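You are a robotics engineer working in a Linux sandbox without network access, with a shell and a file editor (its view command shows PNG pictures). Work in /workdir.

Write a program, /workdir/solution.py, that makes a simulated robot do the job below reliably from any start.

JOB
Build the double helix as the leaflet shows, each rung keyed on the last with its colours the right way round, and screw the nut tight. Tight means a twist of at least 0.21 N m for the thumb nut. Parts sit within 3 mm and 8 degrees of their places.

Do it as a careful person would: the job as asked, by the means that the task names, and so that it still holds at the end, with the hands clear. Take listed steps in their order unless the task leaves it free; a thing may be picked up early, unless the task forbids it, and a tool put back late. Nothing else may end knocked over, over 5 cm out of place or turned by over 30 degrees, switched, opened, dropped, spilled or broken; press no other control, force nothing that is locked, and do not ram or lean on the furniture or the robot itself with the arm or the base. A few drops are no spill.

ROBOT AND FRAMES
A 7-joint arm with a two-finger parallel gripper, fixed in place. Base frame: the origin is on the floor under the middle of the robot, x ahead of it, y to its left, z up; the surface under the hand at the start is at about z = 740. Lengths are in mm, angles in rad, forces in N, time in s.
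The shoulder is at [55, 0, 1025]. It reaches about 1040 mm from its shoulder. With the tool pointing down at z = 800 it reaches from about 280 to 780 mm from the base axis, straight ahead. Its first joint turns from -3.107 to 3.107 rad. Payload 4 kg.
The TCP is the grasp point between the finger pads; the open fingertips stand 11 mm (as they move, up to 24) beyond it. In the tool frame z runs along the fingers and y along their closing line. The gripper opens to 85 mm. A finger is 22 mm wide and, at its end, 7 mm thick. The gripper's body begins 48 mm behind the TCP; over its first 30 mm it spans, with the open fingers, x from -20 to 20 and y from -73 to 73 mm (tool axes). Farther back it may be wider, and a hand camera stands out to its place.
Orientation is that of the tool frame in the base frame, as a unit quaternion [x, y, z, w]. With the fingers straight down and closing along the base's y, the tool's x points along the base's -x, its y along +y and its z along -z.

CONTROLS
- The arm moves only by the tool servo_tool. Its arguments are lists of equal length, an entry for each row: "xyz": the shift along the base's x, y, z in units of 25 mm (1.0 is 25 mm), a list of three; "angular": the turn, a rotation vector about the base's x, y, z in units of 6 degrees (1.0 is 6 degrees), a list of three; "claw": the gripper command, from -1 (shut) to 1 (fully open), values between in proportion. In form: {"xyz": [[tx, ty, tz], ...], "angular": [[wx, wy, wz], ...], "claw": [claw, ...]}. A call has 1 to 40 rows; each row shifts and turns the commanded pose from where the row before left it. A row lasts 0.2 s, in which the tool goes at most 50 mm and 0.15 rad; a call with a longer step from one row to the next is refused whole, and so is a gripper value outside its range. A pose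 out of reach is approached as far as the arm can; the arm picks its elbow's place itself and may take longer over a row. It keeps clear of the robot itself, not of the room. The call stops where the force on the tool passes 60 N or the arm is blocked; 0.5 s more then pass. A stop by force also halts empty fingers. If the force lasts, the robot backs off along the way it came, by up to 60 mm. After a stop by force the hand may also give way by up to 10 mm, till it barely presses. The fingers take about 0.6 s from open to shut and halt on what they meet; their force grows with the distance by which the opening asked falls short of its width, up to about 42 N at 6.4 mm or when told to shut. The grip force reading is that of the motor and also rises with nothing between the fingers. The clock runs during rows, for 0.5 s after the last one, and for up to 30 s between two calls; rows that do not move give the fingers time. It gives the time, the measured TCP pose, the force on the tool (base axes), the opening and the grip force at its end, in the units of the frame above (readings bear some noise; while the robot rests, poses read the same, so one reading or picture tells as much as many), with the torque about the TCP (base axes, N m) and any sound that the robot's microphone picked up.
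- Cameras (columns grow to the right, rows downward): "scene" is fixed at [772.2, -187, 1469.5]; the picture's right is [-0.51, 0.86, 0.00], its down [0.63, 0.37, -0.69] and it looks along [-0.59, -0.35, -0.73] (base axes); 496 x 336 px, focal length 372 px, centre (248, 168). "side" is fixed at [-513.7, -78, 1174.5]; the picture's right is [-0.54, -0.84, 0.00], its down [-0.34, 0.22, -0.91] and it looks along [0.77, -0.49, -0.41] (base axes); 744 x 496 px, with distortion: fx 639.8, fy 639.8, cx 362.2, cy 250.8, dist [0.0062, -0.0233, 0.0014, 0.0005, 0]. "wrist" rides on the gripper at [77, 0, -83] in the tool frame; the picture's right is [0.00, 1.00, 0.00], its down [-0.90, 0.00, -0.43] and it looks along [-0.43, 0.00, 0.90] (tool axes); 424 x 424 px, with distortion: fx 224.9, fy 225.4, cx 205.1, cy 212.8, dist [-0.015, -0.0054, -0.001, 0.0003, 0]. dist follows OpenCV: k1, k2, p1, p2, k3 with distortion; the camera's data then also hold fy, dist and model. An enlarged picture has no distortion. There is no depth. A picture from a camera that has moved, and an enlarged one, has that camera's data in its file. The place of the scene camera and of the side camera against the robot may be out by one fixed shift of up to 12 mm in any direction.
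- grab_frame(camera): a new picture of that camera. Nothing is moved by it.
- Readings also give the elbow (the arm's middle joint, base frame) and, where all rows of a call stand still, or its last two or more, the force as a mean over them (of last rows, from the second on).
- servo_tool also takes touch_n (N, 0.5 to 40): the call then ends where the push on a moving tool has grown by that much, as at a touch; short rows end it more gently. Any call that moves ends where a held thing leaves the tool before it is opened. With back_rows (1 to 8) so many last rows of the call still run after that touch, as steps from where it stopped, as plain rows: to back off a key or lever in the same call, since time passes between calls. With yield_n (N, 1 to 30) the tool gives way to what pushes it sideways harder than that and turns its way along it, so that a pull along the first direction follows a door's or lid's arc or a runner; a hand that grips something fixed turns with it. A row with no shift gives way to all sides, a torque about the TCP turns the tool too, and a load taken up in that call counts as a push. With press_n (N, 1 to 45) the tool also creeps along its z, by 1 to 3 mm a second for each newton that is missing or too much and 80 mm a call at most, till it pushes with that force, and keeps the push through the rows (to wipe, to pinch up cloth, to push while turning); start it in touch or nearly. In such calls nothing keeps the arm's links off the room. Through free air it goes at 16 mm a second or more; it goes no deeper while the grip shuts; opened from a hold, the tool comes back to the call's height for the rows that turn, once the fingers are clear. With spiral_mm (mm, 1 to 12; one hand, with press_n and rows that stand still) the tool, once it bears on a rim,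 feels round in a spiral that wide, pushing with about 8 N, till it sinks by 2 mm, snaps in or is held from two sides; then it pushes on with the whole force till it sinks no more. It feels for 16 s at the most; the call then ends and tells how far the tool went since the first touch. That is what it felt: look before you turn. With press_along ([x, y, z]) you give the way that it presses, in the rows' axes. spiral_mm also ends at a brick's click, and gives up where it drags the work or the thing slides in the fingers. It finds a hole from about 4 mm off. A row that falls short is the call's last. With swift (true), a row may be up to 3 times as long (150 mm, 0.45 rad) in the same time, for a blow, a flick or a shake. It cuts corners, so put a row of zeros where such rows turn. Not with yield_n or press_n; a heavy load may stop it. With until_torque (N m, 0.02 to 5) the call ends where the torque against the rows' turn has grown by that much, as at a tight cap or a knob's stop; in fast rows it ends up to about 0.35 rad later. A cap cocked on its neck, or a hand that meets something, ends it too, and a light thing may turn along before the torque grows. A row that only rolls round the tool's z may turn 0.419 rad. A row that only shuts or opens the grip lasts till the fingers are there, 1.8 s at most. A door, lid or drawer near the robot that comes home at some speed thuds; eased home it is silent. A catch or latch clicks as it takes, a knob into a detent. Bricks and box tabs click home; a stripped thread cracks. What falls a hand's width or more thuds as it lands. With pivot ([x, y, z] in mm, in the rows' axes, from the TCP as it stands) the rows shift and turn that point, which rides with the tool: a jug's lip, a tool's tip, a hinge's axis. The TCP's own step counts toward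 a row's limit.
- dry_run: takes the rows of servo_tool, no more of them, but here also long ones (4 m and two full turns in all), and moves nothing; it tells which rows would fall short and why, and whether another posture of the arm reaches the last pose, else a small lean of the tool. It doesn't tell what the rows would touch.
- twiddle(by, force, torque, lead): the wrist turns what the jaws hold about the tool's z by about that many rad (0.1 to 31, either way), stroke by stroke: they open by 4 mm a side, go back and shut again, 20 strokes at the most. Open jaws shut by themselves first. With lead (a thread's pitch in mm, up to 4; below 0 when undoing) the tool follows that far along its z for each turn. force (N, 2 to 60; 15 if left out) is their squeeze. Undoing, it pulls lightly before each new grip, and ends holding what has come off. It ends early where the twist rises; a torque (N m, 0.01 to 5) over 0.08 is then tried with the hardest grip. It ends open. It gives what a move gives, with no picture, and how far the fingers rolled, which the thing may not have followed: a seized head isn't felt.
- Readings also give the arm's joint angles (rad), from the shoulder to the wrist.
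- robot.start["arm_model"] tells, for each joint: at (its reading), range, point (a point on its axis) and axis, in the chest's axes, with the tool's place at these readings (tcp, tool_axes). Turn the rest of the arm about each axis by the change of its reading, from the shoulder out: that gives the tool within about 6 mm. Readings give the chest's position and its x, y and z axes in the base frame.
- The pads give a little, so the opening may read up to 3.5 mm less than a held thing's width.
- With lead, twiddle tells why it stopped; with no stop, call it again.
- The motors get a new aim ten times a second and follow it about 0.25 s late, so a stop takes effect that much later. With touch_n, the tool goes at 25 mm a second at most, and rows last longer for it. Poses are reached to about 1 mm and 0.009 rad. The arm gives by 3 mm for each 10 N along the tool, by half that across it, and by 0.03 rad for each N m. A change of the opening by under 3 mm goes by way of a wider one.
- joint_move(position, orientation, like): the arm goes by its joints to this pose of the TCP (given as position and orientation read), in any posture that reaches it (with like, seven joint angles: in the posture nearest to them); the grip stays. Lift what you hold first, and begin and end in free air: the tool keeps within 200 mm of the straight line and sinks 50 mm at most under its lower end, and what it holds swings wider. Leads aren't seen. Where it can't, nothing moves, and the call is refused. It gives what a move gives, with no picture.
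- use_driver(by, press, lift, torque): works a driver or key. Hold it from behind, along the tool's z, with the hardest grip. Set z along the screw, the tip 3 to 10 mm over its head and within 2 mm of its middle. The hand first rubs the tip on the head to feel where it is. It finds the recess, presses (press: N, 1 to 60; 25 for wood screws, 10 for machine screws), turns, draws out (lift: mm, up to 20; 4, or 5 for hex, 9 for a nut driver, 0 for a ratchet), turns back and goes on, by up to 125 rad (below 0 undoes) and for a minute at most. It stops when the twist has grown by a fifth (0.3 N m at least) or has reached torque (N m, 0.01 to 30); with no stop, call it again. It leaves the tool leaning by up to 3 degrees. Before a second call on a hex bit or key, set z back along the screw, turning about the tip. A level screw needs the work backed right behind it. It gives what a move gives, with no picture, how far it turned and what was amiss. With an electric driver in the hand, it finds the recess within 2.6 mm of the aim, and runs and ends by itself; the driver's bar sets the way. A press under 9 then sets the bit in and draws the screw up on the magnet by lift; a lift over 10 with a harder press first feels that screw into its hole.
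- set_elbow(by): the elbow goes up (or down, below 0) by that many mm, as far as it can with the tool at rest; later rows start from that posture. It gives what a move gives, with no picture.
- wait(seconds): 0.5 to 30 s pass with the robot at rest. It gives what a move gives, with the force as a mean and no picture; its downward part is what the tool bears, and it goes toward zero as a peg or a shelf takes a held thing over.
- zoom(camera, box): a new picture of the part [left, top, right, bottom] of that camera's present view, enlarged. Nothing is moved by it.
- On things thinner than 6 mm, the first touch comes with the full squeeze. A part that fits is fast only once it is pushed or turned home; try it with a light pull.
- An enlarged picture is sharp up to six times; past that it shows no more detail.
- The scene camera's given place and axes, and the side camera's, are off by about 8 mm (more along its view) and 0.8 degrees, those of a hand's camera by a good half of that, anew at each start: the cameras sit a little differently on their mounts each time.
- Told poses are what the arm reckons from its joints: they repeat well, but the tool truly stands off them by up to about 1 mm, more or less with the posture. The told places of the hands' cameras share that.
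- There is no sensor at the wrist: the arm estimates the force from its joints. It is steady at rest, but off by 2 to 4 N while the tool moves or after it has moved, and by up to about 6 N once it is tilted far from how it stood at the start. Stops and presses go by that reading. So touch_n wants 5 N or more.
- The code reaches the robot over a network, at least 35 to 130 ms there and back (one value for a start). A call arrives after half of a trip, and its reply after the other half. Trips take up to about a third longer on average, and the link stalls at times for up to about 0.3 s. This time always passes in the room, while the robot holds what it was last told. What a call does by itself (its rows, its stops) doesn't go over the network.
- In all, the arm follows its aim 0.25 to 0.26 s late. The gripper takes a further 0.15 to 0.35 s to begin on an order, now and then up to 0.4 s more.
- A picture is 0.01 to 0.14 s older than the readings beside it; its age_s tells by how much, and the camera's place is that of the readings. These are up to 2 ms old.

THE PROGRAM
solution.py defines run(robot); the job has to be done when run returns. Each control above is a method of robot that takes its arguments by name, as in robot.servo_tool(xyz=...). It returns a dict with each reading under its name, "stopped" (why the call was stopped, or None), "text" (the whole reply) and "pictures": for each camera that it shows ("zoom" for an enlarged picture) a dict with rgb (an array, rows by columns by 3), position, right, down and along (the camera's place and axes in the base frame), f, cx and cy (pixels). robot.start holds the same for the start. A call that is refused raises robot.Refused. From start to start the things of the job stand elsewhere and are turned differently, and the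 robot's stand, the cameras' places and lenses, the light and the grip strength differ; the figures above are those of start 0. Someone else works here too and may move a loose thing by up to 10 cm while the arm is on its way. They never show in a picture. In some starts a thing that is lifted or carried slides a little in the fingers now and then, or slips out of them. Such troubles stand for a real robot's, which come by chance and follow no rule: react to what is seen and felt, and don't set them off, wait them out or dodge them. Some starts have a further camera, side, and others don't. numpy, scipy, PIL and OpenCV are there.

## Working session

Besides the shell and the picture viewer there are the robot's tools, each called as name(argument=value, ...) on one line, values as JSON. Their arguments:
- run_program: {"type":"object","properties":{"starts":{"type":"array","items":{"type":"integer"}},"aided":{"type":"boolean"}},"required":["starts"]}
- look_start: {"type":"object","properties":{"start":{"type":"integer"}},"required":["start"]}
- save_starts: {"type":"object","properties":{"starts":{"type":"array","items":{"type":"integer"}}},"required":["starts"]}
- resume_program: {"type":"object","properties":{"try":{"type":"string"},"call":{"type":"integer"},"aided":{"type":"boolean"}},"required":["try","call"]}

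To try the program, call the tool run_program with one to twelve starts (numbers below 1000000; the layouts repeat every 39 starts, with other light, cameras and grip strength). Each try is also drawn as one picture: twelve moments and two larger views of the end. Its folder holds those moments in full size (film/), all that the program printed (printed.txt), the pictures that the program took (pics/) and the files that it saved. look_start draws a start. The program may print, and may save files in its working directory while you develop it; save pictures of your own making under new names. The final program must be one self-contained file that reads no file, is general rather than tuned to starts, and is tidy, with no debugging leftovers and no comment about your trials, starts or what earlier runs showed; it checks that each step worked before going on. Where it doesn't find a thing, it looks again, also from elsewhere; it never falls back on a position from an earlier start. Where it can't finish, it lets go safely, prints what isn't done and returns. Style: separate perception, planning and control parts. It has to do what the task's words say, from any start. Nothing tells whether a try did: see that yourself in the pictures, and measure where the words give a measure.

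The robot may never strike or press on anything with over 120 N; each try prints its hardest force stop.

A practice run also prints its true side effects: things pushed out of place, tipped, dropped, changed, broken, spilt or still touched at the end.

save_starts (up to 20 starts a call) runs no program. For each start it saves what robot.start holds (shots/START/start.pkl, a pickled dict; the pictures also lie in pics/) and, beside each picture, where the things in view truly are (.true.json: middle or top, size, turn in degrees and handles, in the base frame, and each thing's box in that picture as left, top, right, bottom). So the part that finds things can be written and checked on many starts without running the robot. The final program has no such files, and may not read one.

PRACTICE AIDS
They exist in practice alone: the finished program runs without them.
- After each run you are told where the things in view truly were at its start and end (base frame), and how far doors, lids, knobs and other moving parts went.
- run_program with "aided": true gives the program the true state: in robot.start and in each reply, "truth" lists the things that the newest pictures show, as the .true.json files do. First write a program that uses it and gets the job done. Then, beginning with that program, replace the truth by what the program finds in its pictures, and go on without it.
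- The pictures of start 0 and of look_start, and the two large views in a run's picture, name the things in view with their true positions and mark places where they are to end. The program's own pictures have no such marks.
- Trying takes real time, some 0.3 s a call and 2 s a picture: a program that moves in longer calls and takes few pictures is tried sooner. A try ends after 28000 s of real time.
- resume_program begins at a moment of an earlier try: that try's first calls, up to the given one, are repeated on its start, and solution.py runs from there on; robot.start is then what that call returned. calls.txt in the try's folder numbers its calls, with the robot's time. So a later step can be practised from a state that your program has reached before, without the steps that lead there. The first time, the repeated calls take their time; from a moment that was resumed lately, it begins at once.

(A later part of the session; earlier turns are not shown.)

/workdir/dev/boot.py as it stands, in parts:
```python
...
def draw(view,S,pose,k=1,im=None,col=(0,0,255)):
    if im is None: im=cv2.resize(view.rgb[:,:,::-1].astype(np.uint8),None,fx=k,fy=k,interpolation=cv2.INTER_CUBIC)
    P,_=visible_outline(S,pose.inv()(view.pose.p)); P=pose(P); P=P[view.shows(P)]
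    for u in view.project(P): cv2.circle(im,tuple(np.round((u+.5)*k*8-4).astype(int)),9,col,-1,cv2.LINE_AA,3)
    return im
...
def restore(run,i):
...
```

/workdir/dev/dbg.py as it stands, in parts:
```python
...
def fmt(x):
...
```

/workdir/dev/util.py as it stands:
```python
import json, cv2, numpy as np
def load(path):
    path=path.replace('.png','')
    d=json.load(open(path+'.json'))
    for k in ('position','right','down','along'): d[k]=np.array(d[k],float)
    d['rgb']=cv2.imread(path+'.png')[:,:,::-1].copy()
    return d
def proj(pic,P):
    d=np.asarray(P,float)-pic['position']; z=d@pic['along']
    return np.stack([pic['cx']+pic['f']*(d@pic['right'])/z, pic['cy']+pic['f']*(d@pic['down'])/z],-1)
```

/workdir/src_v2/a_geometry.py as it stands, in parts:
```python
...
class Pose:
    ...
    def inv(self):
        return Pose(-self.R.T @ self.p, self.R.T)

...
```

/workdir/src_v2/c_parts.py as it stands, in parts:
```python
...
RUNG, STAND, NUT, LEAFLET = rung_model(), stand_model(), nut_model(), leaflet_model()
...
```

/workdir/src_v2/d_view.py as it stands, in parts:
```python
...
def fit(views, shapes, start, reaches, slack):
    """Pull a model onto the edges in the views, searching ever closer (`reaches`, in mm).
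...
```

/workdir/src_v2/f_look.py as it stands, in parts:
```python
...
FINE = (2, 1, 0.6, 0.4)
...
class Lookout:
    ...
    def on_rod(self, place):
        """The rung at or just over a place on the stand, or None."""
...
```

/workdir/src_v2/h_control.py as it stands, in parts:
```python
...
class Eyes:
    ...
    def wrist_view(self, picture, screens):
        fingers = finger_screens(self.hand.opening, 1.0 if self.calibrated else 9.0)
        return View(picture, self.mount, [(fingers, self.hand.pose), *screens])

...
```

```bash
cd /workdir && cat src/d_view.py src/f_calib.py src/f_look.py
```

```text
# --------------------------------------------------------------------------
# Perception: pictures and edge fitting
# --------------------------------------------------------------------------

class View:
    """A picture without distortion and the pose of its camera (x right, y down, z along)."""

    def __init__(self, picture, mount=None, screens=()):
        rgb, self.f = np.asarray(picture["rgb"]), float(picture["f"])
        self.centre = np.array([picture["cx"], picture["cy"]], float) - 0.5
        if picture.get("dist") is not None:
            lens = np.array([[self.f, 0, self.centre[0]], [0, picture.get("fy", self.f), self.centre[1]], [0, 0, 1]])
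            plain = lens.copy()
            plain[1, 1] = self.f
            rgb = cv2.undistort(rgb, lens, np.array(picture["dist"], float), None, plain)
        self.rgb = rgb.astype(np.float32)
        axes = np.array([picture["right"], picture["down"], picture["along"]], float).T
        self.told = Pose(picture["position"], Rotation.from_matrix(axes).as_matrix())
        self.mount = mount or Pose()
        self.screens = list(screens)

    @property
    def pose(self):
        return self.told @ self.mount

    def behind(self, screens):
        """The same view, with more known things in the way."""
        view = copy.copy(self)
        view.screens = self.screens + list(screens)
        return view

    def pixels(self, local):
        return self.centre + self.f * local[..., :2] / np.maximum(local[..., 2:], 1e-3)

    def project(self, points):
        return self.pixels(self.pose.inv()(points))

    def rays(self, uv):
        uv = (np.asarray(uv, float) - self.centre) / self.f
        return unit(np.concatenate([uv, np.ones_like(uv[..., :1])], -1) @ self.pose.R.T)

    def on_plane(self, uv, z):
        rays, eye = self.rays(uv), self.pose.p
        return eye + rays * ((z - eye[2]) / np.minimum(rays[..., 2:], -1e-3))

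    def shows(self, points, border=2.0):
        """Which points lie in the picture and are not behind something known."""
        points = np.atleast_2d(points)
        local = self.pose.inv()(points)
        uv = self.pixels(local)
        size = np.array(self.rgb.shape[1::-1]) - 1
        ok = (local[:, 2] > 1) & (uv > border).all(1) & (uv < size - border).all(1)
        for shapes, pose in self.screens:
            back = pose.inv()
            ok &= ~hidden_by(shapes, back(points), back(self.pose.p), 0.0)
        return ok

    def sample(self, uv, image=None):
        uv = np.asarray(uv, np.float32)
        return cv2.remap(self.rgb if image is None else image, uv[..., 0], uv[..., 1], cv2.INTER_LINEAR,
                         borderMode=cv2.BORDER_REPLICATE)


class Match:
    """The edges of a placed model, each paired with the edge found near it in one view."""

    def __init__(self, view, shapes, pose, reach_mm):
        self.view = view
        points, tangents = visible_outline(shapes, pose.inv()(view.pose.p))
        depth = np.linalg.norm(pose(points) - view.pose.p, axis=1)
        self.scale = view.f / max(np.median(depth), 1.0)
        reach = int(np.clip(reach_mm * self.scale, 2.5, 70) + 0.5)
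        keep = view.shows(pose(points), border=4)
        points, tangents = points[keep], tangents[keep]
        self.expected = len(points)
        uv = view.project(pose(points))
        along = unit(view.project(pose(points + 0.1 * tangents)) - uv)
        normal = along[:, ::-1] * [1, -1]
        offset, strength = self.search(uv, along, normal, reach) if len(points) else (np.zeros(0),) * 2
        found = strength > EDGE_CONTRAST
        self.points, self.normal = points[found], normal[found]
        self.target = (uv + offset[:, None] * normal)[found]
        self.weight = np.sqrt(np.minimum(strength[found] / (4 * EDGE_CONTRAST), 1))

    def search(self, uv, along, normal, reach):
        """Offset and contrast of the best edge on each normal."""
        s = np.arange(-reach - 4, reach + 4.1, 0.5)
        line = uv[:, None] + s[None, :, None] * normal[:, None]
        colour = np.mean([self.view.sample(line + k * along[:, None]) for k in (-2, -1, 0, 1, 2)], 0)
        slope = np.linalg.norm(ndimage.gaussian_filter1d(colour, 2.0, axis=1, order=1), axis=2) * 2
        slope /= ndimage.uniform_filter1d(colour.mean(2), 13, axis=1) + 25
        peak = (slope >= np.roll(slope, 1, 1)) & (slope > np.roll(slope, -1, 1)) & (np.abs(s) <= reach)
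        score = np.where(peak, np.minimum(slope, 6 * EDGE_CONTRAST + 0.1 * slope), 0)
        best = np.clip((score * np.exp(-0.8 * (s / reach) ** 2)).argmax(1), 1, len(s) - 2)
        rows = np.arange(len(uv))
        a, b, c = (slope[rows, best + k] for k in (-1, 0, 1))
        offset = s[best] + 0.25 * np.clip((a - c) / np.minimum(a - 2 * b + c, -1e-9), -2, 2)
        return offset, np.where(peak[rows, best], b, 0)

    def errors(self, pose, camera=None):
        """Pixels between each model edge and its partner."""
        local = ((camera or self.view.pose).inv() @ pose)(self.points)
        return ((self.view.pixels(local) - self.target) * self.normal).sum(1)


def robust_solve(residuals, steps, spread, prior=None, rounds=5):
    """Least squares that ignores stray edges. `residuals(x)` gives errors and their weights."""
    x = np.zeros(len(steps))
    e, w = residuals(x)
    J = np.stack([(residuals(d)[0] - e) / h for d, h in zip(np.diag(steps), steps)], 1)
    for k in range(rounds):
        c = w * w / (1 + (e / spread) ** 2) ** (1 if k < 2 else 2)
        H, g = (J.T * c) @ J + 1e-9 * np.eye(len(x)), (J.T * c) @ e
        if prior is not None:
            stiffness, offset = prior
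            H, g = H + np.diag(stiffness), g + stiffness * (x + offset)
        x = x - np.linalg.solve(H, g)
        e = residuals(x)[0]
    return x


def fit(views, shapes, start, reaches, slack):
    """Pull a model onto the edges in the views, searching ever closer (`reaches`, in mm).

    `slack` tells how far the model may leave `start` along and about its own axes.
    Returns the pose and the share of its outline that the pictures confirm.
    """
    pose, stiffness = start, 1 / np.asarray(slack, float) ** 2
    for reach in reaches:
        matches = [m for m in (Match(view, shapes, pose, reach) for view in views) if len(m.points)]
        if sum(len(m.points) for m in matches) < 12:
            return pose, 0.0
        spread = np.concatenate([np.full(len(m.points), max(0.4 * reach * m.scale, 0.7)) for m in matches])
        weight = np.concatenate([m.weight for m in matches]) / spread
        away = start.inv() @ pose

        def residuals(x):
            return np.concatenate([m.errors(pose @ Pose.step(x)) for m in matches]), weight

        pose = pose @ Pose.step(robust_solve(residuals, [0.01] * 3 + [1e-4] * 3, spread,
                                             (stiffness, np.r_[away.p, rotvec(away.R)])))
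    good = sum(int((np.abs(m.errors(pose)) < max(0.8, 0.18 * m.scale)).sum()) for m in matches)
    return pose, good / sum(m.expected for m in matches)


def best_fit(views, shapes, guesses, reaches, slack, enough=0.7):
    """The best of the fits from several guesses; a good one ends the search."""
    best = (guesses[0], 0.0)
    for guess in guesses:
        best = max(best, fit(views, shapes, guess, reaches, slack), key=lambda f: f[1])
        if best[1] >= enough:
            break
    return best
# --------------------------------------------------------------------------
# Perception: where the wrist camera really sits
# --------------------------------------------------------------------------

def calibrate(sightings, stand):
    """Solve for the camera's offset on its mount and the stand's pose.

    `sightings` pairs the views from one place with the stand's pose as fitted to them alone.
    Returns the mount, the stand and, for each place, how far (mm) its views still disagree.
    """
    places = [[m for m in (Match(view, STAND, pose, 0.5) for view in views) if len(m.points)]
              for views, pose in sightings]

    def placed(x):
        return Pose.step(x), Pose.flat(stand.p + x[6:9], stand.yaw + x[9])

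    def misses(x):
        mount, model = placed(x)
        return [np.concatenate([m.errors(model, m.view.told @ mount) / m.scale for m in place]) for place in places]

    stiffness = 1 / np.array([5, 5, 5, 0.01, 0.01, 0.01, 50, 50, 0.6, 1]) ** 2
    offset = np.r_[np.zeros(8), stand.p[2] - TABLE_Z, 0]
    x = robust_solve(lambda x: (np.concatenate(misses(x)), 0.7), [0.01] * 3 + [1e-4] * 3 + [0.01] * 3 + [1e-4],
                     4.0, (stiffness, offset), rounds=8)
    return (*placed(x), [float(np.percentile(np.abs(m), 80)) for m in misses(x)])
# --------------------------------------------------------------------------
# Perception: keeping track of the parts
# --------------------------------------------------------------------------

FINE = (2, 1, 0.6, 0.4)
FREE = (10, 10, 10, 0.05, 0.05, 0.05)
UPRIGHT = (10, 10, 2, 0.003, 0.003, 0.1)
IN_FINGERS = (10, 3, 10, 0.05, 0.2, 0.05)
SLIDES = sorted(itertools.product(np.arange(-6, 7) * 0.12, np.arange(-4, 5) * 4, np.arange(-3, 4) * 4),
                key=lambda slide: np.linalg.norm(np.multiply(slide, (12, 1, 1))))
RUNG_SPAN = np.array([(-50, 0, 10), (50, 0, 10)], float)


def overlap(a, b):
    """Whether two sightings claim the same piece of table."""
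    spots = [t.pose(np.multiply(t.spine, 0.7)) for t in (a, b)]
    return np.linalg.norm(spots[0][:, None] - spots[1], axis=2).min() < 19


def distinct(sightings, least=SURE):
    """The things among (thing, confidence) pairs, the surer one winning where two overlap."""
    things = []
    for thing, q in sorted(sightings, key=lambda s: -s[1]):
        if q > least and not any(overlap(thing, other) for other in things):
            things.append(thing)
    return things


class Lookout:
    """Measures parts in pictures taken from where the hand is, and notes them in the scene."""

    def __init__(self, eyes, scene):
        self.eyes, self.scene = eyes, scene

    def screens(self):
        scene, screens = self.scene, []
        if scene.stand is not None:
            screens += [(STAND, scene.stand)] + helix_screens(scene.stand, scene.levels)
        if scene.leaflet is not None:
            screens.append(([LEAFLET_BODY], scene.leaflet))
        return screens

    def rungs(self, view, centre, radius):
        """(rung, confidence) of the pairs of arms in a view, taken as rungs that lie upright."""
        found = find_rungs(view.behind(self.screens()), self.scene.table, centre, radius)
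        return [(Thing(kind, Pose.flat(pose.p, pose.yaw)), q) for kind, pose, q in found]

    def stands(self, view, centre, radius):
        return find_stand(view, self.scene.table, centre, radius, self.scene.levels)

    def leaflet(self, views):
        """Note where the leaflet stands, from the first view that shows it well."""
        scene = self.scene
        searches = [(scene.stand.p, 450)] if scene.leaflet is None else [(scene.leaflet.p, 32), (scene.stand.p, 450)]
        for (centre, radius), view in itertools.product(searches, views):
            pose, q = find_leaflet(view, scene.table, centre, radius)
            trace("leaflet", q, pose)
            if q > 0.75:
                scene.leaflet = Pose.flat((*pose.p[:2], scene.table), pose.yaw)
                return True
        return False

    def take_stock(self, views):
        """Note all rungs that the views show. Returns the places at which a fallen part may lie."""
        scene = self.scene
        seen = [sighting for view in views for sighting in self.rungs(view, view.pose.p, 400)]
        sure = distinct(seen)
        scene.things = sure + [t for t in scene.things if t.kind == "nut"]
        trace("stock", len(views), scene.stand, [(t.kind, t.pose) for t in scene.things])
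        places = [thing.middle for thing in distinct(seen, 0) if thing not in sure]
        if len(scene.things) == len(sure):
            for view in views:
                places += dark_spots(TableMap(view.behind(self.screens()), scene.table + 12, view.pose.p, 400))[:3]
        return places

    def from_all_round(self, views, place):
        """The parts around a place, however they lie, from close-ups taken from different sides."""
        table, things = self.scene.table, []
        found = find_fallen_rungs(views, table, place, 130)
        if not any(t.kind == "nut" and np.linalg.norm(t.middle - place) > 60 for t in self.scene.things):
            found += find_fallen_nut(views, table, place, 130)
        for kind, pose, q in found:
            trace("all round", kind, q, pose, np.degrees(pose.slant))
            flat = pose.slant < 0.045 and abs(pose.p[2] - table) < 3
            things.append(Thing(kind, Pose.flat(pose.p, pose.yaw) if flat else pose, fallen=not flat))
        return things

    def nut(self, view, centre, radius):
        """The nut, if a close-up bears out one of the dark spots in the view."""
        spots = find_nuts(view.behind(self.screens()), self.scene.table, centre, radius)
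        for pose, q in sorted(spots, key=lambda f: -f[1])[:2]:
            thing = Thing("nut", pose)
            if q > SURE and self.measure(thing):
                return thing
        return None

    def neighbours(self, centre):
        """Bring the rungs around a place up to date."""
        view = self.eyes.frame()
        fallen = [t for t in self.scene.things if t.fallen]
        seen = [t for t in distinct(self.rungs(view, centre, 230)) if not any(overlap(t, other) for other in fallen)]
        for old in list(self.scene.things):
            new = next((t for t in seen if overlap(t, old)), None)
            if new is not None and new.kind in old.ends:
                old.pose = new.by_arm(old.kind)
                seen.remove(new)
            elif new is not None:
                self.scene.things.remove(old)
        self.scene.things += seen

    def measure(self, thing):
        """Measure a thing on the table in a close-up. Tells whether it is there and lies as it was thought to."""
        nut = thing.kind == "nut"
        view = self.eyes.close_up(thing.pose(UP * 10 if nut else RUNG_SPAN), 30 if nut else 22, self.screens())
        if thing.fallen:
            thing.pose, q = fit([view], thing.model, thing.pose, (3,) + FINE, (2, 2, 2, 0.03, 0.03, 0.03))
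            trace("measure fallen", thing.kind, q, thing.pose)
            return q > SURE - 0.05
        guesses = [thing.pose @ Pose.flat(r * heading(a), 0.17 * nut * k)
                   for k, (r, a) in enumerate([(0, 0)] + [(r, a * np.pi / 3) for r in (5, 10) for a in range(6)])]
        pose, q = best_fit([view], thing.model, guesses, (4, 3) + FINE, UPRIGHT[:5] + (0.3,), 0.8)
        trace("measure", thing.kind, q, thing.pose.inv() @ pose, Palette(view).purple_share(pose))
        if q < (0.68 if nut else 0.6) or abs(pose.p[2] - self.scene.table) > (3 if self.eyes.calibrated else 9):
            return False
        thing.pose, palette = Pose.flat(pose.p, pose.yaw), Palette(view)
        return nut or (palette.arm_colour(pose) == thing.kind and palette.purple_share(pose) > 0.3)

    def held(self, part, load):
        """The pose of the held part in the tool frame, or None if it is not in the fingers."""
        tool, shapes = self.eyes.hand.pose, part.model
        start = tool @ load
        if part.kind == "nut":
            view = self.eyes.close_up(start(UP * 10), 26)
        else:
            view = self.eyes.close_up(start([(0, 0, 17), WHITE_BALL, PURPLE_BALL]), 12)
        pose, q = fit([view], shapes, start, FINE, IN_FINGERS)
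        if q < 0.65:
            view = self.eyes.close_up(tool(UP * 20), 65)
            slid = [tool @ Pose.step((x, 0, z + 18, 0, pitch, 0)) @ Pose(-UP * 18) @ load for pitch, x, z in SLIDES]
            if part.kind != "nut":
                palette = Palette(view)
                slid.sort(key=lambda guess: -palette.agreement(guess, part.kind))
            pose, q = max((pose, q), best_fit([view], shapes, slid[:40], (4, 3) + FINE, IN_FINGERS), key=lambda f: f[1])
        trace("held", q, tool.inv() @ pose)
        return tool.inv() @ pose if q > SURE - 0.05 else None

    def stand(self, screens=()):
        """Measure the stand from its base and its tip. Returns the views and the pose, or None."""
        scene, eyes = self.scene, self.eyes
        pose = scene.stand
        loose = (10, 10, 10, 0.01, 0.01, 0.1)
        for again in (False, True):
            if again or not eyes.calibrated:
                found = self.stands(eyes.frame(screens=screens), scene.stand.p, 220)
                pose = max(found, key=lambda f: f[1], default=(pose,))[0]
            hidden = [*screens, *helix_screens(pose, scene.levels)]
            base = eyes.close_up(pose(UP * 10), 82, hidden)
            pose, q = fit([base], STAND_BASE, pose, (4, 3, 2, 1), UPRIGHT if eyes.calibrated else loose)
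            if q > SURE:
                views = [base, eyes.close_up(pose(UP * (ROD_TOP - 14)), 22, hidden)]
                pose, q = fit(views, STAND, pose, (4, 3) + FINE, UPRIGHT if eyes.calibrated else FREE)
                tip = fit(views[1:], STAND, pose, FINE[-1:], np.full(6, 1e-3))[1]
                trace("stand", q, tip, pose)
                if min(q, tip) > SURE - 0.1:
                    scene.stand = Pose.flat(pose(UP * ROD_TOP) - UP * ROD_TOP, pose.yaw)
                    self.follow_top_rung(screens)
                    return views, pose
        return None

    def follow_top_rung(self, screens):
        """The rungs hide the label, so the topmost one has to tell if the stand has been turned."""
        scene = self.scene
        if scene.levels:
            top = scene.stand @ seat(scene.levels - 1)
            view = self.eyes.close_up(top(RUNG_SPAN), 20, [*screens, (STAND, scene.stand)])
            pose, q = fit([view], RUNG, top, (4, 3) + FINE, (1, 1, 1, 0.01, 0.01, 0.2))
            trace("top rung", q, top.inv() @ pose)
            if q > SURE and abs(wrap(pose.yaw - top.yaw)) > 0.03:
                scene.stand = Pose.flat(scene.stand.p, scene.stand.yaw + pose.yaw - top.yaw)

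    def on_rod(self, place):
        """The rung at or just over a place on the stand, or None."""
        view = self.eyes.close_up(place(RUNG_SPAN), 24, [(STAND, self.scene.stand)])
        turns = sorted(np.radians(np.arange(-84, 91, 6)), key=abs)
        guesses = [place] + [place @ Pose.flat(UP * KEY_HEIGHT, yaw) for yaw in turns]
        pose, q = best_fit([view], RUNG, guesses, (3,) + FINE, (3, 3, 5, 0.05, 0.05, 0.1), 0.6)
        trace("on rod", q, place.inv() @ pose)
        colour = Palette(view).arm_colour(pose)
        return Thing(colour, pose) if q > SURE - 0.05 and colour else None

    def nut_on_rod(self):
        """The pose of the nut on the thread, or None."""
        stand = self.scene.stand
        view = self.eyes.close_up(stand(UP * (NUT_SEAT + 14)), 32)
        guesses = [Pose.flat(stand(UP * (NUT_SEAT + z)), yaw) for z in (3, 0, 7) for yaw in (0, 0.17, -0.17)]
        pose, q = best_fit([view], NUT, guesses, (3,) + FINE, (1, 1, 10, 0.03, 0.03, 0.3), 0.9)
        trace("nut on rod", q, stand.inv() @ pose)
        return pose if q > 0.68 else None
```

```bash
cd /workdir && cat src/e_detect.py src/e_fallen.py; cat dev/dbg.py dev/boot.py dev/build.sh
```

```text
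# --------------------------------------------------------------------------
# Perception: finding things on the table
# --------------------------------------------------------------------------

HUES = {"red": (345, 12), "orange": (20, 38), "yellow": (38, 62), "green": (95, 165),
        "blue": (200, 240), "purple": (252, 300)}
LYING = (30, 30, 0.3, 0.001, 0.001, 0.5)        # slack of a thing that lies flat on the table
LEANING = (30, 30, 4, 0.005, 0.005, 0.1)        # slack of the leaflet


class Colours:
    """Colour classes of a picture, with its grey tones as the measure of light and colour cast."""

    def __init__(self, rgb, valid=None):
        valid = np.ones(rgb.shape[:2], bool) if valid is None else valid
        pixels = rgb[valid] if valid.sum() > 50 else rgb.reshape(-1, 3)
        greyish = pixels[(np.ptp(pixels, axis=1) < 0.3 * pixels.max(1)) & (pixels.mean(1) > 55)]
        grey = np.median(greyish if len(greyish) > 20 else pixels, axis=0) + 1e-3
        balanced = (rgb / grey).astype(np.float32)
        self.hue, self.saturation, self.value = cv2.split(cv2.cvtColor(balanced, cv2.COLOR_RGB2HSV))
        self.valid, self.masks = valid, {}

    def mask(self, name):
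        if name not in self.masks:
            low, high = HUES[name]
            self.masks[name] = (self.valid & ((self.hue - low) % 360 <= (high - low) % 360)
                                & (self.saturation > 0.26) & (self.value > 0.3))
        return self.masks[name]


class Palette(Colours):
    """The colours of a view, looked up at points in space."""

    def __init__(self, view):
        super().__init__(view.rgb)
        self.view = view

    def at(self, name, points):
        """For those of the points that the view shows, whether they have that colour."""
        columns, rows = self.view.project(points[self.view.shows(points)]).round().astype(int).T
        return self.mask(name)[rows, columns]

    def purple_share(self, pose):
        """How much of the places of a rung's purple balls is purple: this tells which way up it lies."""
        purple = self.at("purple", pose(PURPLE_CORES))
        return purple.sum() / max(len(purple), 9)

    def agreement(self, pose, colour):
        """How well the colours bear out a rung at that pose, with that colour on its +x arm."""
        patches = (("purple", PURPLE_CORES), (colour, ARM_TOP), (PARTNER[colour], HALF_TURN(ARM_TOP)))
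        return sum((self.at(name, pose(patch)) - 0.5).sum() / len(patch) for name, patch in patches)

    def arm_colour(self, pose):
        """The colour of a rung's +x arm, judged from both arms; None if they do not tell."""
        votes = {name: self.at(name, pose(ARM_TOP)).sum() + self.at(other, pose(HALF_TURN(ARM_TOP))).sum()
                 for name, other in PARTNER.items()}
        best = max(votes, key=votes.get)
        return best if votes[best] >= max(12, 0.7 * sum(votes.values())) else None


class TableMap(Colours):
    """A view redrawn as seen from straight above, true to scale at height z."""

    CELL = 2.0

    def __init__(self, view, z, centre, radius):
        self.origin, self.z = np.asarray(centre[:2]) - radius, z
        ticks = np.arange(0, 2 * radius, self.CELL)
        cells = np.stack(np.meshgrid(ticks, ticks), -1) / self.CELL
        points = self.place(cells)
        coarse = points[::3, ::3]
        valid = view.shows(coarse.reshape(-1, 3)).reshape(coarse.shape[:2])
        valid = np.repeat(np.repeat(valid, 3, 0), 3, 1)[:len(ticks), :len(ticks)]
        smooth = cv2.GaussianBlur(view.rgb, (0, 0), max(0.4 * self.CELL * view.f / (view.pose.p[2] - z), 0.3))
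        super().__init__(view.sample(view.project(points), smooth), valid)

    def place(self, cells):
        xy = self.origin + np.asarray(cells, float) * self.CELL
        return np.concatenate([xy, np.full_like(xy[..., :1], self.z)], -1)

    def arms(self, name):
        """Middles of the patches of a colour that may be a rung's arm, which its letter can cut in two."""
        mask, found = self.mask(name).astype(np.uint8), []
        mask &= cv2.blur(mask.astype(np.float32), (3, 3)) > 0.3
        for gap, smallest in ((9, 50), (3, 200)):
            labels, count = ndimage.label(cv2.dilate(mask, np.ones((gap, gap), np.uint8)))
            areas = np.bincount(labels[mask > 0], minlength=count + 1)[1:] * self.CELL ** 2
            for (rows, columns), area in zip(ndimage.find_objects(labels), areas):
                p = self.place(((columns.start + columns.stop - 1) / 2, (rows.start + rows.stop - 1) / 2))
                if smallest < area < 1100 and all(np.linalg.norm(p - q) > 5 for q in found):
                    found.append(p)
        return found

    def ring_mean(self, values, inner, outer):
        """For each cell, the mean of the values in the ring around it, and the share of the ring in view."""
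        ticks = np.arange(-int(outer / self.CELL), int(outer / self.CELL) + 1) * self.CELL
        r = np.hypot(*np.meshgrid(ticks, ticks))
        ring = ((r >= inner) & (r <= outer)).astype(np.float32)
        total, seen = (cv2.filter2D(m.astype(np.float32), -1, ring / ring.sum(), borderType=cv2.BORDER_CONSTANT)
                       for m in (values * self.valid, self.valid))
        return total / np.maximum(seen, 0.05), seen

    def peaks(self, score, least, apart):
        top = ndimage.maximum_filter(score, int(2 * apart / self.CELL))
        rows, columns = np.nonzero((score == top) & (score > least))
        found = []
        for i in np.argsort(-score[rows, columns]):
            p = self.place((columns[i], rows[i]))
            if all(np.linalg.norm(p - q) > apart for q in found):
                found.append(p)
        return found


def find_rungs(view, table, centre, radius):
    """(colour, pose, confidence) of each rung; the pose's x points along the arm of that colour."""
    chart, found = TableMap(view, table + 13, centre, radius), []
    for colour in ("red", "green"):
        for a, b in itertools.product(chart.arms(colour), chart.arms(PARTNER[colour])):
            if 46 < np.linalg.norm(a - b) < 74:
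                guess = Pose.flat((a + b) / 2 - UP * 13, bearing(a - b))
                found.append((colour, *fit([view], RUNG, guess, (5, 4, 2.5, 1.5), LYING)))
    return found


def stand_turn(view, foot, levels):
    """The stand's pose at `foot` that lays its coloured faces on their colours, and how well they match."""
    colours = Colours(view.rgb)
    poses = [Pose.flat(foot, yaw) for yaw in np.radians(np.arange(0, 360, 2))]
    scores = np.zeros(len(poses))
    for name, patch in stand_patches(levels):
        points = np.array([pose(patch) for pose in poses])
        seen = view.shows(points.reshape(-1, 3)).reshape(len(poses), -1)
        scores += ((view.sample(view.project(points), colours.mask(name).astype(np.float32)) - 0.2) * seen).mean(1)
    return poses[scores.argmax()], scores.max()


def find_stand(view, table, centre, radius, levels=0):
    """(pose, confidence) of each dark disc of the stand's size that bears its label or that many rungs."""
    chart, found = TableMap(view, table + 12, centre, radius), []
    dark = (chart.value < 0.68) & (chart.saturation < 0.35)
    rim, seen = chart.ring_mean(dark, 58, 67)
    score = (rim - chart.ring_mean(dark, 82, 92)[0]) * (seen > 0.55)
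    slack = (30, 30, 5, 0.001, 0.001, 0.1)
    for p in chart.peaks(score, 0.35, 80)[:3]:
        pose = Pose(p - UP * 12)
        helix = [([Drum(56, COLLAR_TOP, seat(levels).p[2])], pose)] if levels else []
        pose, _ = fit([view.behind(helix)], STAND_BASE[:1], pose, (12, 9, 6, 4, 2.5), slack)
        pose, match = stand_turn(view, pose.p, levels)
        if match > 0.2:
            found.append(fit([view.behind(helix_screens(pose, levels))], STAND_BASE, pose, (4, 2.5, 1.5), slack))
    return found


def find_nuts(view, table, centre, radius):
    """(pose, confidence) of each dark spot of the nut's size on bare table."""
    chart = TableMap(view, table + 12, centre, radius)
    dark = (chart.value < 0.62) & (chart.saturation < 0.4)
    bare = (chart.value > 0.66) & (chart.value < 1.3) & (chart.saturation < 0.2)
    core, seen = chart.ring_mean(dark, 0, 13)
    around, seen_around = chart.ring_mean(bare, 30, 40)
    score = np.minimum(core, around + 0.2) * (seen > 0.95) * (seen_around > 0.6)
    score = cv2.GaussianBlur(score + 0.3 * chart.ring_mean(dark, 0, 24)[0] * (score > 0.6), (0, 0), 1.0)
    return [fit([view], NUT, Pose.flat(p - UP * 12, 0), (5, 3, 2), LYING) for p in chart.peaks(score, 0.8, 40)[:6]]


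def leaflet_pattern():
    """Sample points on and before the leaflet, and how bright each is (1 is the bare table)."""
    paper = [leaflet_point(np.linspace(-195, 195, 9), 13), leaflet_point(np.linspace(-195, 195, 9), 100),
             leaflet_point(-198, np.linspace(37, 258, 6)), leaflet_point(198, np.linspace(37, 258, 6)),
             leaflet_point(np.linspace(140, 195, 3), 286)]
    ink = leaflet_point([-164, -164, 25, 25, 138, 118, 158, 138, 138], [204, 197, 28, 46, 46, 46, 46, 28, 64])
    table = [(x, -16, 0) for x in np.linspace(-195, 195, 9)] + [(x, y, 0) for x in (-230, 230) for y in (-5, 12)]
    points = np.vstack(paper + [ink, table])
    return points, np.repeat([1.4, 0.55, 1.0], [sum(map(len, paper)), len(ink), len(table)])


def find_leaflet(view, table, centre, radius):
    """(pose, confidence) of the leaflet: its pattern of light and dark finds it, its edges confirm it."""
    points, expected = leaflet_pattern()
    colours = Colours(view.rgb)
    light = cv2.GaussianBlur(colours.value * (1 - colours.saturation), (0, 0), view.f / 250)

    def agreement(places, yaw):
        turned = Pose.flat((0, 0, 0), yaw)
        world = places[:, None] + turned(points)
        seen = view.shows(world.reshape(-1, 3)).reshape(len(places), -1)
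        seen &= ((view.pose.p - places) @ turned((0, -0.866, 0.5)) > 50)[:, None]
        n = seen.sum(1, keepdims=True) + 1e-6
        a, b = ((v - (v * seen).sum(1, keepdims=True) / n) * seen
                for v in (view.sample(view.project(world), light), expected[None]))
        return (a * b).sum(1) / np.sqrt(((a * a).sum(1) + 0.5) * ((b * b).sum(1) + 0.5)) * (seen.mean(1) > 0.6)

    def best_of(middle, span, step, yaws):
        ticks = np.arange(-span, span + step / 2, step)
        places = np.array([(middle[0] + x, middle[1] + y, table) for x in ticks for y in ticks])
        scores = [agreement(places, yaw) for yaw in yaws]
        return sorted(((s.max(), places[s.argmax()], yaw) for s, yaw in zip(scores, yaws)), key=lambda c: -c[0])

    rough = best_of(centre, radius, 16, np.arange(0, 2 * np.pi, 0.09))[:6]
    fine = [best_of(p, 18, 6, yaw + np.arange(-0.09, 0.1, 0.03))[0] for _, p, yaw in rough]
    return max([fit([view], LEAFLET, Pose.flat(p, yaw), (20, 14, 9, 6, 4), LEANING) for score, p, yaw in fine
                if score > 0.5], key=lambda f: f[1], default=(None, 0.0))
# --------------------------------------------------------------------------
# Perception: parts that have fallen and lie any way up
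# --------------------------------------------------------------------------

ANYHOW = (8, 8, 8, 0.4, 0.15, 0.15)             # slack of a part that may lie at any slant


def crossings(views, spots, table):
    """The points in space at which spots seen in two views, each given by a point on its line of sight, agree."""
    points = []
    for (first, these), (second, those) in itertools.combinations(zip(views, spots), 2):
        a, b = first.pose.p, second.pose.p
        for u, v in itertools.product(unit(np.reshape(these, (-1, 3)) - a), unit(np.reshape(those, (-1, 3)) - b)):
            s, t = np.linalg.lstsq(np.stack([u, -v], 1), b - a, rcond=None)[0]
            point, miss = (a + s * u + b + t * v) / 2, np.linalg.norm(a + s * u - b - t * v)
            if miss < 7 and 0 < point[2] - table < 130 and all(np.linalg.norm(point - p) > 5 for p in points):
                points.append(point)
    return points


def find_fallen_rungs(views, table, centre, radius):
    """(colour, pose, confidence) of the rungs around a place. The arms give the line, the purple balls the roll."""
    charts, palettes = [TableMap(view, table + 16, centre, radius) for view in views], list(map(Palette, views))
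    arms = {name: crossings(views, [chart.arms(name) for chart in charts], table) for name in PARTNER}

    def purple(pose):
        return np.mean([palette.purple_share(pose) for palette in palettes])

    def is_new(middle):
        return all(np.linalg.norm(pose(UP * 10) - middle) > 8 for _, pose, _ in found)

    found = []
    for colour in ("red", "green"):
        for a, b in itertools.product(arms[colour], arms[PARTNER[colour]]):
            middle, x = (a + b) / 2 - UP * 4, unit(a - b)
            if 46 < np.linalg.norm(a - b) < 74 and is_new(middle):
                y = unit(np.cross(UP, x))
                level = Pose(middle, np.stack([x, y, np.cross(x, y)], 1)) @ Pose(-UP * WHITE_BALL[2])
                guesses = sorted((level @ rolled(roll) for roll in np.arange(0, 2 * np.pi, 0.3)), key=purple)[:-5:-1]
                pose, q = best_fit(views, FALLEN_RUNG, guesses, (5, 4, 3, 2, 1.2, 0.8), ANYHOW)
                if q > SURE and purple(pose) > 0.2 and is_new(pose(UP * 10)):
                    found.append((colour, pose, q))
    return found


def dark_spots(chart):
    """Places that may be the nut, however it lies: a small thing, dark in part, on bare table."""
    dark = (chart.value < 0.62) & (chart.saturation < 0.4)
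    bare = (chart.value > 0.66) & (chart.value < 1.3) & (chart.saturation < 0.2)
    (knob, seen), (around, seen_around) = chart.ring_mean(dark, 0, 17), chart.ring_mean(bare, 28, 38)
    return chart.peaks(knob * around * (around > 0.6) * (seen > 0.9) * (seen_around > 0.6), 0.2, 30)


def bores(chart):
    """Places that may be the nut's bore: a black hole in something dark."""
    (hole, seen), rim, knob = (chart.ring_mean(chart.value, *ring) for ring in ((0, 3), (6, 11), (12, 15)))
    return chart.peaks((1 - hole / (rim[0] + 0.01)) * (seen > 0.9) * (knob[0] < 0.75), 0.35, 12)


def find_fallen_nut(views, table, centre, radius):
    """(kind, pose, confidence) of the nut if it lies around a place: upright, upside down or on its side."""
    charts, best = [TableMap(view, table + 16, centre, radius) for view in views], (None, 0.0)
    flat = [Pose.flat((0, 0, 0), yaw) @ Pose(R=axes) for axes in (np.eye(3), DOWNWARD) for yaw in (0, 0.17, 0.35)]
    on_side = [Pose.flat((0, 0, 0), yaw) @ Pose.step((0, 0, 0, 0, np.pi / 2, 0)) @ Pose.flat((0, 0, 0), np.pi / 12)
               for yaw in np.radians(np.arange(0, 360, 24))]
    for finder, depth, lies in ((bores, 9.5, flat), (dark_spots, 3, flat + on_side)):
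        for p in crossings(views, [finder(chart)[:4] for chart in charts], table):
            guesses = [lie.shifted(p - UP * depth) @ Pose(-UP * 10) for lie in lies]
            pose, q = best_fit(views, FALLEN_NUT, guesses, (5, 4, 3, 2, 1.2, 0.8), (8, 8, 8, 0.15, 0.15, 0.15), 0.9)
            if q > best[1] and np.linalg.norm(pose(UP * 10) - p) < 16 and pose(UP * 10)[2] > table + 6:
                best = (pose, q)
    return [("nut", *best)] if best[1] > 0.6 else []
np.set_printoptions(suppress=True,precision=2,linewidth=200)
def fmt(x):
    if isinstance(x,Pose):
        r=np.degrees(rotvec(turn(-UP*x.yaw)@x.R))
        if abs(r[0])>90: r=np.degrees(rotvec(turn(-UP*x.yaw)@x.R@DOWNWARD))
        return '<%.1f %.1f %.1f|%.1f %.1f %.1f>'%(*x.p,r[0],r[1],np.degrees(x.yaw))
    if isinstance(x,Hand):
        o=x.reply
        extra=[l for l in o['text'].split('\n') if l.split(':')[0] not in ('time','position','orientation','force','mean force','ft_torque','opening','gripper_force','joint angles','elbow','chest position','chest axes',"joints allow a turn about the tool's z of") and not l.startswith('stopped')]
        return 't%.0f %s e%s F%s o%.1f j%s %s %s'%(o['time'],fmt(x.pose),(x.pose.p-x.aim.p).round(1),o['force'],o['opening'],np.round(o['joint angles'],1),(o['stopped'] or '')[:120],extra or '')
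    if isinstance(x,(float,np.floating)): return '%.2f'%x
    if isinstance(x,(list,tuple)): return '['+' '.join(fmt(y) for y in x)+']'
    return str(x)
def trace(*a): print(*[fmt(x) for x in a],flush=True)
_take=Hand.take
def _take2(self,reply,anchor=False):
    _take(self,reply,anchor)
    t=reply.get('text','')
    if 'heard' in t or (reply.get('stopped') and "row's line" not in reply['stopped']): trace('!!',self)
Hand.take=_take2
_follow=Hand.follow
def _follow2(self,poses,step=40.0,**o):
    ok=_follow(self,poses,step,**o)
    if not ok and not o: trace('?? short',self,poses[-1],self.reply['stopped'])
    return ok
Hand.follow=_follow2
import pickle
SNAPS=[]; NPIC=[0]
def enc(x):
    if isinstance(x,Pose): return ('P',x.p,x.R)
    if isinstance(x,Thing): return ('T',x.kind,enc(x.pose),x.fallen)
    for n in ('RUNG','NUT','STAND'):
        if x is globals()[n]: return ('S',n)
    if isinstance(x,View): return ('V',x.index,enc(x.mount),enc(x.screens[0][1]) if x.screens else None,x.opening)
    if isinstance(x,(list,tuple)): return ('L',[enc(y) for y in x])
    return ('X',x)
def snap_scene(scene,eyes):
    h=eyes.hand
    return dict(table=scene.table,stand=enc(scene.stand),levels=scene.levels,leaflet=enc(scene.leaflet),things=enc(scene.things),
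      spread=None if scene.spread is None else scene.spread.points,ground=None if scene.ground is None else scene.ground.points,
      mount=enc(eyes.mount),cal=eyes.calibrated,pose=enc(h.pose),aim=enc(h.aim),roll=h.roll,opening=h.opening,pic=NPIC[0])
def _wrap(name):
    f=getattr(Lookout,name)
    def g(self,*a):
        if RECORD:
            SNAPS.append(dict(name=name,args=enc(a),**snap_scene(self.scene,self.eyes)))
            print('#%d %s'%(len(SNAPS)-1,name),end=' ')
            pickle.dump(SNAPS,open('snaps.pkl','wb'))
        return f(self,*a)
    setattr(Lookout,name,g)
RECORD=__name__=='<run_path>'
for _n in [n for n in vars(Lookout) if not n.startswith('_') and n not in ('screens','rungs','take_stock','stands','follow_top_rung','leaflet')]: _wrap(_n)
def _count(name):
    f=getattr(Eyes,name)
    def g(self,*a,**k):
        v=f(self,*a,**k); v.index=NPIC[0]; v.opening=self.hand.opening; NPIC[0]+=1
        return v
    setattr(Eyes,name,g)
_count('frame'); _count('close_up')
import sys,glob,json,pickle,time
sys.path.insert(0,'/workdir/dev')
from util import load
for _f in sorted(glob.glob('/workdir/src/*.py')): exec(compile(open(_f).read(),_f,'exec'))
exec(open('/workdir/dev/dbg.py').read())
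def draw(view,S,pose,k=1,im=None,col=(0,0,255)):
    if im is None: im=cv2.resize(view.rgb[:,:,::-1].astype(np.uint8),None,fx=k,fy=k,interpolation=cv2.INTER_CUBIC)
    P,_=visible_outline(S,pose.inv()(view.pose.p)); P=pose(P); P=P[view.shows(P)]
    for u in view.project(P): cv2.circle(im,tuple(np.round((u+.5)*k*8-4).astype(int)),9,col,-1,cv2.LINE_AA,3)
    return im
def truth(i):
    T={}
    for f in glob.glob(f'/workdir/shots/{i}/pics/*.true.json'):
        for t in json.load(open(f))['things']: T[(t['name'],tuple(t['centre']))]=t
    return list(T.values())
def pics_of(run):
    return [f for f in sorted(glob.glob(f'/workdir/runs/{run}*/pics/*.png'),key=lambda f:int(f.split('/')[-1].split('_')[0])) if '/000_' not in f]
class Replay:
    """fake robot that hands out the recorded pictures from an index on"""
    def __init__(s,run,k):
        s.files=pics_of(run); s.k=k; s.used=[]
        st=int(glob.glob(f'/workdir/runs/{run}*')[0].split('start')[-1])
        s.start=pickle.load(open('/workdir/shots/0/start.pkl','rb'))
        s.first=load((glob.glob(f'/workdir/runs/{run}*/pics/000_wrist.png') or [f for f in s.files if 'wrist' in f])[0])
    def next(s,key):
        f=s.files[s.k]; s.k+=1; s.used.append(f)
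        assert (key=='zoom')==('zoom' in f),(key,f)
        return {'pictures':{key:load(f)}}
    def grab_frame(s,camera): return s.next(camera)
    def zoom(s,camera,box): return s.next('zoom')
def restore(run,i):
    sn=pickle.load(open(glob.glob(f'/workdir/runs/{run}*/snaps.pkl')[0],'rb'))[i]
    rob=Replay(run,sn['pic']); hand=Hand(rob); eyes=Eyes(rob,hand); eyes.first=View(rob.first); scene=Scene()
    def dec(x):
        k=x[0]
        if k=='P': return Pose(x[1],x[2])
        if k=='T': return Thing(x[1],dec(x[2]),*x[3:])
        if k=='S': return globals()[x[1]]
        if k=='L': return [dec(y) for y in x[1]]
        if k=='V': return View(load(rob.files[x[1]]),dec(x[2]),[(finger_screens(x[4],1 if sn['cal'] else 9),dec(x[3]))] if x[3] else [])
        return x[1]
    for k in ('stand','leaflet','things'): setattr(scene,k,dec(sn[k]))
    scene.table,scene.levels=sn['table'],sn['levels']
    for k in ('spread','ground'): setattr(scene,k,None if sn[k] is None else ConvexHull(sn[k]))
    eyes.mount,eyes.calibrated=dec(sn['mount']),sn['cal']
    hand.pose,hand.aim,hand.roll,hand.opening=dec(sn['pose']),dec(sn['aim']),sn['roll'],sn['opening']
    look=Lookout(eyes,scene); args=dec(sn['args'])
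    return look,sn['name'],args
#!/bin/bash
# usage: build.sh [extra files]
cd /workdir; python3 - "$@" <<'PY'
import glob,sys
open('solution.py','w').write('\n\n'.join(open(f).read() for f in sorted(glob.glob('src/*.py'))+sys.argv[1:]))
PY
python3 -m py_compile solution.py
```

```bash
cd /workdir && sed -n 180,215p runs/032_start16/printed.txt | cut -c1-200; ls runs/032_start16 runs/032_start16/pics | head -40; head -c 1500 runs/032_start16/calls.txt
```

```text
level 8 yellow <-6.2 -582.6 740.6|0.0 0.0 -80.7>
travel True t445 <-11.2 -549.9 823.9|-0.3 20.0 99.3> e[0. 0. 0.] F[1.7, 0.6, 1.0] o29.6 j[-1.7  0.7  0.1  1.8 -0.5  0.4 -2.3]  ['stops so far: 1, the hardest at 73 N'] [463.37 0.37 0.35 -2.49]
#94 neighbours #95 measure measure red 0.95 <-0.5 -0.1 0.4|0.0 -0.1 0.0> 1.00
shut t450 <-11.5 -550.0 769.2|-0.2 20.2 98.6> e[ 0.2  0.2 -0.6] F[-0.8, 0.6, 0.0] o14.1 j[-1.8  0.8  0.   1.8 -0.6  0.2 -2.3]  ['stops so far: 1, the hardest at 73 N']
#96 held held 0.96 <-22.2 -0.2 37.5|0.1 19.9 0.3>
travel True t468 <234.8 -423.7 1027.6|-0.0 20.1 62.8> e[0. 0. 0.] F[-1.2, 0.2, 0.0] o14.1 j[-1.7  0.5 -1.1  1.7  0.8  1.3  1.5]  ['stops so far: 1, the hardest at 73 N'] [494.51 1.05 0.82 1.93]
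#97 held held 0.88 <-20.5 0.5 40.4|-0.4 23.7 0.1>
#98 stand stand 0.83 0.96 <220.3 -453.2 740.4|0.1 -0.0 -45.2>
top rung 0.85 <-0.1 -0.7 0.2|0.0 0.1 0.1>
#99 held held 0.88 <-20.8 0.6 40.5|-0.4 23.7 0.1>
over tip t473 <235.5 -422.2 985.7|0.6 23.4 63.4> e[-0.1 -0.1 -0.2] F[1.0, 0.5, 2.3] o14.1 j[-1.7  0.5 -1.   1.8  0.9  1.2  1.4]  ['stops so far: 1, the hardest at 73 N'] <-0.1 -0.0 -0.6|0.1 -0.3 0.2>
#100 held held 0.94 <-20.7 0.4 40.5|-0.5 23.7 0.0>
threaded t475 <235.5 -422.3 971.9|0.3 23.9 63.2> e[-0.2 -0.3  0.8] F[2.2, -0.6, 1.9] o14.1 j[-1.7  0.5 -1.   1.8  1.   1.2  1.3]  ['stops so far: 1, the hardest at 73 N'] 202.93
slide t477 <236.0 -422.0 939.2|0.3 23.9 63.2> e[0.1 0.2 0.1] F[0.8, 0.0, 2.2] o14.1 j[-1.6  0.6 -1.   1.9  1.   1.1  1.3]  ['stops so far: 1, the hardest at 73 N'] 170.23
#101 held held 0.89 <-20.4 0.4 40.3|-0.1 23.8 0.1>
#102 held held 0.80 <-20.4 0.2 39.9|0.0 23.8 -0.0>
seat t480 <235.5 -422.3 930.5|0.1 24.0 62.7> e[-0.   0.   1.5] F[0.2, 0.5, 3.3] o14.1 j[-1.6  0.6 -1.   1.9  1.   1.1  1.2]  ['stops so far: 1, the hardest at 73 N'] -0.00
#103 on_rod on rod 0.39 <0.5 0.9 -0.7|1.3 -1.4 0.2>
Setback: no rung is seen in its place on the rod.
travel True t489 <390.1 -300.2 1136.9|-0.1 -20.1 -42.4> e[0. 0. 0.] F[-0.9, -0.4, 0.5] o23.7 j[-1.5  0.1 -0.9  1.5  0.1  1.2 -0.1]  ['stops so far: 1, the hardest at 73 N'] [526.68 1.16 0.92 0.00]
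#104 nut #105 measure measure nut 0.91 <-0.2 0.5 -0.4|0.0 0.0 13.5> 0.00
travel True t496 <179.6 -413.0 1127.6|0.4 -43.1 -74.2> e[0. 0. 0.] F[0.1, -0.4, -1.2] o85.1 j[-1.8 -0.2 -0.4  2.  -0.3  0.6  0.3]  ['stops so far: 1, the hardest at 73 N'] [395.47 0.55 0.53 0.00]
travel True t500 <184.7 -428.4 1136.2|-0.4 -19.9 -73.5> e[0. 0. 0.] F[-1.3, 0.3, -0.1] o85.1 j[-1.8  0.1 -0.6  1.5  0.1  1.2 -0.1]  ['stops so far: 1, the hardest at 73 N'] [526.68 1.16 0.92 0.00]
travel True t505 <-57.2 -429.1 1136.2|0.3 -19.9 -105.5> e[0. 0. 0.] F[1.2, 0.9, -0.2] o85.1 j[-2.1  0.1 -0.3  1.6  0.   1.2 -0. ]  ['stops so far: 1, the hardest at 73 N'] [526.68 1.16 0.92 0.00]
leaflet 1.00 <261.1 -746.6 744.8|0.1 0.3 163.6>
stock 4 <219.9 -453.6 740.4|0.0 0.0 -45.2> [[green <-94.6 -592.5 740.6|0.0 0.0 82.8>] [nut <525.6 -602.3 740.2|0.0 0.0 7.1>]]
travel True t513 <296.8 -318.3 1036.2|0.1 -20.2 -53.5> e[0. 0. 0.] F[-1.0, -0.7, -0.4] o85.1 j[-1.6  0.  -0.6  1.9  0.   0.8 -0. ]  ['stops so far: 1, the hardest at 73 N'] [419.36 0.83 0.74 0.00]
travel True t518 <75.6 -396.9 1036.3|-0.1 -19.9 -87.7> e[0. 0. 0.] F[1.2, -0.5, 0.2] o85.1 j[-1.8  0.  -0.3  1.9  0.   0.8  0. ]  ['stops so far: 1, the hardest at 73 N'] [419.36 0.83 0.74 0.00]
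travel True t522 <235.4 -497.0 1036.7|-0.1 -20.0 -70.6> e[0. 0. 0.] F[-0.5, -0.4, 0.3] o85.1 j[-1.6  0.3 -0.4  1.6  0.2  0.9 -0.2]  ['stops so far: 1, the hardest at 73 N'] [518.34 0.90 0.78 -0.00]
#106 from_all_round travel True t527 <63.5 -538.7 1035.8|-0.1 -20.2 -89.6> e[0. 0. 0.] F[-0.4, -0.2, -1.0] o85.1 j[-1.8  0.3 -0.3  1.6  0.2  0.9 -0.1]  ['stops so far: 1, the hardest at 73 N'] [528.00
#107 from_all_round travel True t533 <395.8 -422.7 1035.2|0.3 -20.2 -51.7> e[0. 0. 0.] F[-0.8, 0.0, 0.5] o85.1 j[-1.3  0.4 -0.5  1.5  0.3  0.9 -0.2]  ['stops so far: 1, the hardest at 73 N'] [528.00 0
#108 from_all_round travel True t540 <49.2 -614.8 1057.2|-0.5 -19.9 -90.8> e[0. 0. 0.] F[1.8, 0.1, -0.4] o85.1 j[-1.8  0.5 -0.3  1.2  0.2  1.1 -0.1]  ['stops so far: 1, the hardest at 73 N'] [603.27 1
stock 5 <219.9 -453.6 740.4|0.0 0.0 -45.2> [[green <-94.6 -592.5 740.6|0.0 0.0 82.8>] [nut <525.6 -602.3 740.2|0.0 0.0 7.1>]]
travel True t547 <399.0 -514.9 1055.7|0.5 -20.2 -57.1> e[0. 0. 0.] F[-0.8, 0.3, 0.5] o85.1 j[-1.3  0.5 -0.5  1.2  0.3  1.1 -0.2]  ['stops so far: 1, the hardest at 73 N'] [603.27 1.07 0.88 -0.00]
stock 6 <219.9 -453.6 740.4|0.0 0.0 -45.2> [[green <-94.6 -592.5 740.6|0.0 0.0 82.8>] [nut <525.6 -602.3 740.2|0.0 0.0 7.1>]]
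travel True t554 <375.1 -166.9 1056.2|-0.1 -20.1 -27.7> e[0. 0. 0.] F[-0.3, 0.5, -0.6] o85.1 j[-1.3 -0.1 -0.7  2.  -0.1  0.9  0.2]  ['stops so far: 1, the hardest at 73 N'] [407.84 0.91 0.79 0.00]
runs/032_start16:
calls.txt
film
film.png
pics
printed.txt
snaps.pkl
solution.py

runs/032_start16/pics:
000_scene.json
000_scene.png
000_side.json
000_side.png
000_wrist.json
000_wrist.png
001_scene.json
001_scene.png
005_wrist.json
005_wrist.png
009_wrist.json
009_wrist.png
010_zoom.json
010_zoom.png
013_wrist.json
013_wrist.png
017_wrist.json
017_wrist.png
018_scene.json
018_scene.png
022_wrist.json
022_wrist.png
023_zoom.json
023_zoom.png
024_zoom.json
024_zoom.png
028_wrist.json
028_wrist.png
029_zoom.json
029_zoom.png
1 0.1 s grab_frame
2 4.8 s servo_tool
3 6.0 s wait
4 6.2 s grab_frame
5 10.0 s servo_tool
6 11.2 s wait
7 11.3 s grab_frame
8 11.6 s zoom
9 13.7 s servo_tool
10 14.9 s wait
11 14.9 s grab_frame
12 19.0 s servo_tool
13 20.2 s wait
14 20.3 s grab_frame
15 20.6 s grab_frame
16 39.2 s servo_tool
17 40.4 s wait
18 40.5 s grab_frame
19 40.7 s zoom
20 40.9 s zoom
21 44.5 s servo_tool
22 45.7 s wait
23 46.0 s grab_frame
24 46.3 s zoom
25 46.4 s zoom
26 50.1 s servo_tool
27 51.3 s wait
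28 51.4 s grab_frame
29 51.7 s zoom
30 51.8 s zoom
31 55.7 s servo_tool
32 56.9 s wait
33 56.9 s grab_frame
34 57.2 s zoom
35 57.3 s zoom
36 61.0 s servo_tool
37 62.2 s wait
38 62.3 s grab_frame
39 62.5 s zoom
40 62.6 s zoom
41 65.4 s servo_tool
42 74.1 s servo_tool
43 76.9 s servo_tool
44 78.0 s wait
45 79.3 s servo_tool
46 80.5 s wait
47 82.0 s servo_tool
48 83.4 s wait
49 83.4 s grab_frame
50 83.8 s zoom
51 84.9 s servo_tool
52 85.7 s servo_tool
53 87.3 s servo_tool
54 88.7 s servo_tool
55 89.9 s servo_tool
56 90.0 s zoom
57 93.6 s servo_tool
58 94.8 s wait
59 94.9 s zoom
60 95.9 s servo_tool
61 98.5 s servo_tool
62 99.8 s servo_tool
63 101.0 s servo_tool
64 102.1 s servo_tool
65 105.7 s servo_tool
66 106.9 s wait
67 107.0 s grab_frame
68 107.2 s zoom
69 108.2 s servo_tool
70 109.0 s servo_tool
71 110.6 s servo_tool
72 112.2 s servo_tool
73 113.4 s servo_tool
74 113.5 s zoom
75 119.5 s servo_tool
76 120.7 s wait
77 120.8 s zoom
78 120.9 s zoom
79 121.0 s grab_frame
80 121.4 s zoom
81 121.5 s zoom
82 
```

```bash
cd /workdir/dev && cat > t20.py <<'E'
exec(open('boot.py').read())
look,name,args=restore('032_start16',103)
rob=look.eyes.robot
r=look.on_rod(*args)
print(rob.used)
view=look.eyes.wrist_view(load(rob.used[0]),[(STAND,look.scene.stand)])
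im=draw(view,RUNG,args[0],2)
cv2.imwrite('a.png',np.hstack([cv2.resize(view.rgb[:,:,::-1].astype(np.uint8),None,fx=2,fy=2),im]))
for reaches in [(3,)+FINE,FINE,(1,.6,.4)]:
    p,q=fit([view],RUNG,args[0],reaches,(3,3,5,.05,.05,.1)); print(reaches,q,fmt(args[0].inv()@p))
E
python t20.py; grep -h "on rod" ../runs/032*/printed.txt | grep -v "nut on" | awk '{print $5}' | sort -n | head -20 | tr '\n' ' '
```

```text
on rod 0.39 <0.5 0.9 -0.7|1.3 -1.4 0.2>
['/workdir/runs/032_start16/pics/411_zoom.png']
(3, 2, 1, 0.6, 0.4) 0.3926940639269406 <0.5 0.9 -0.7|1.3 -1.4 0.2>
(2, 1, 0.6, 0.4) 0.39814814814814814 <-0.4 0.7 -0.8|0.6 -0.0 -0.2>
(1, 0.6, 0.4) 0.4232558139534884 <-0.8 0.6 -1.0|0.3 0.4 -0.3>
0.39 0.77 0.78 0.79 0.79 0.81 0.81 0.81 0.81 0.81 0.82 0.82 0.82 0.82 0.82 0.83 0.83 0.83 0.83 0.84 
```

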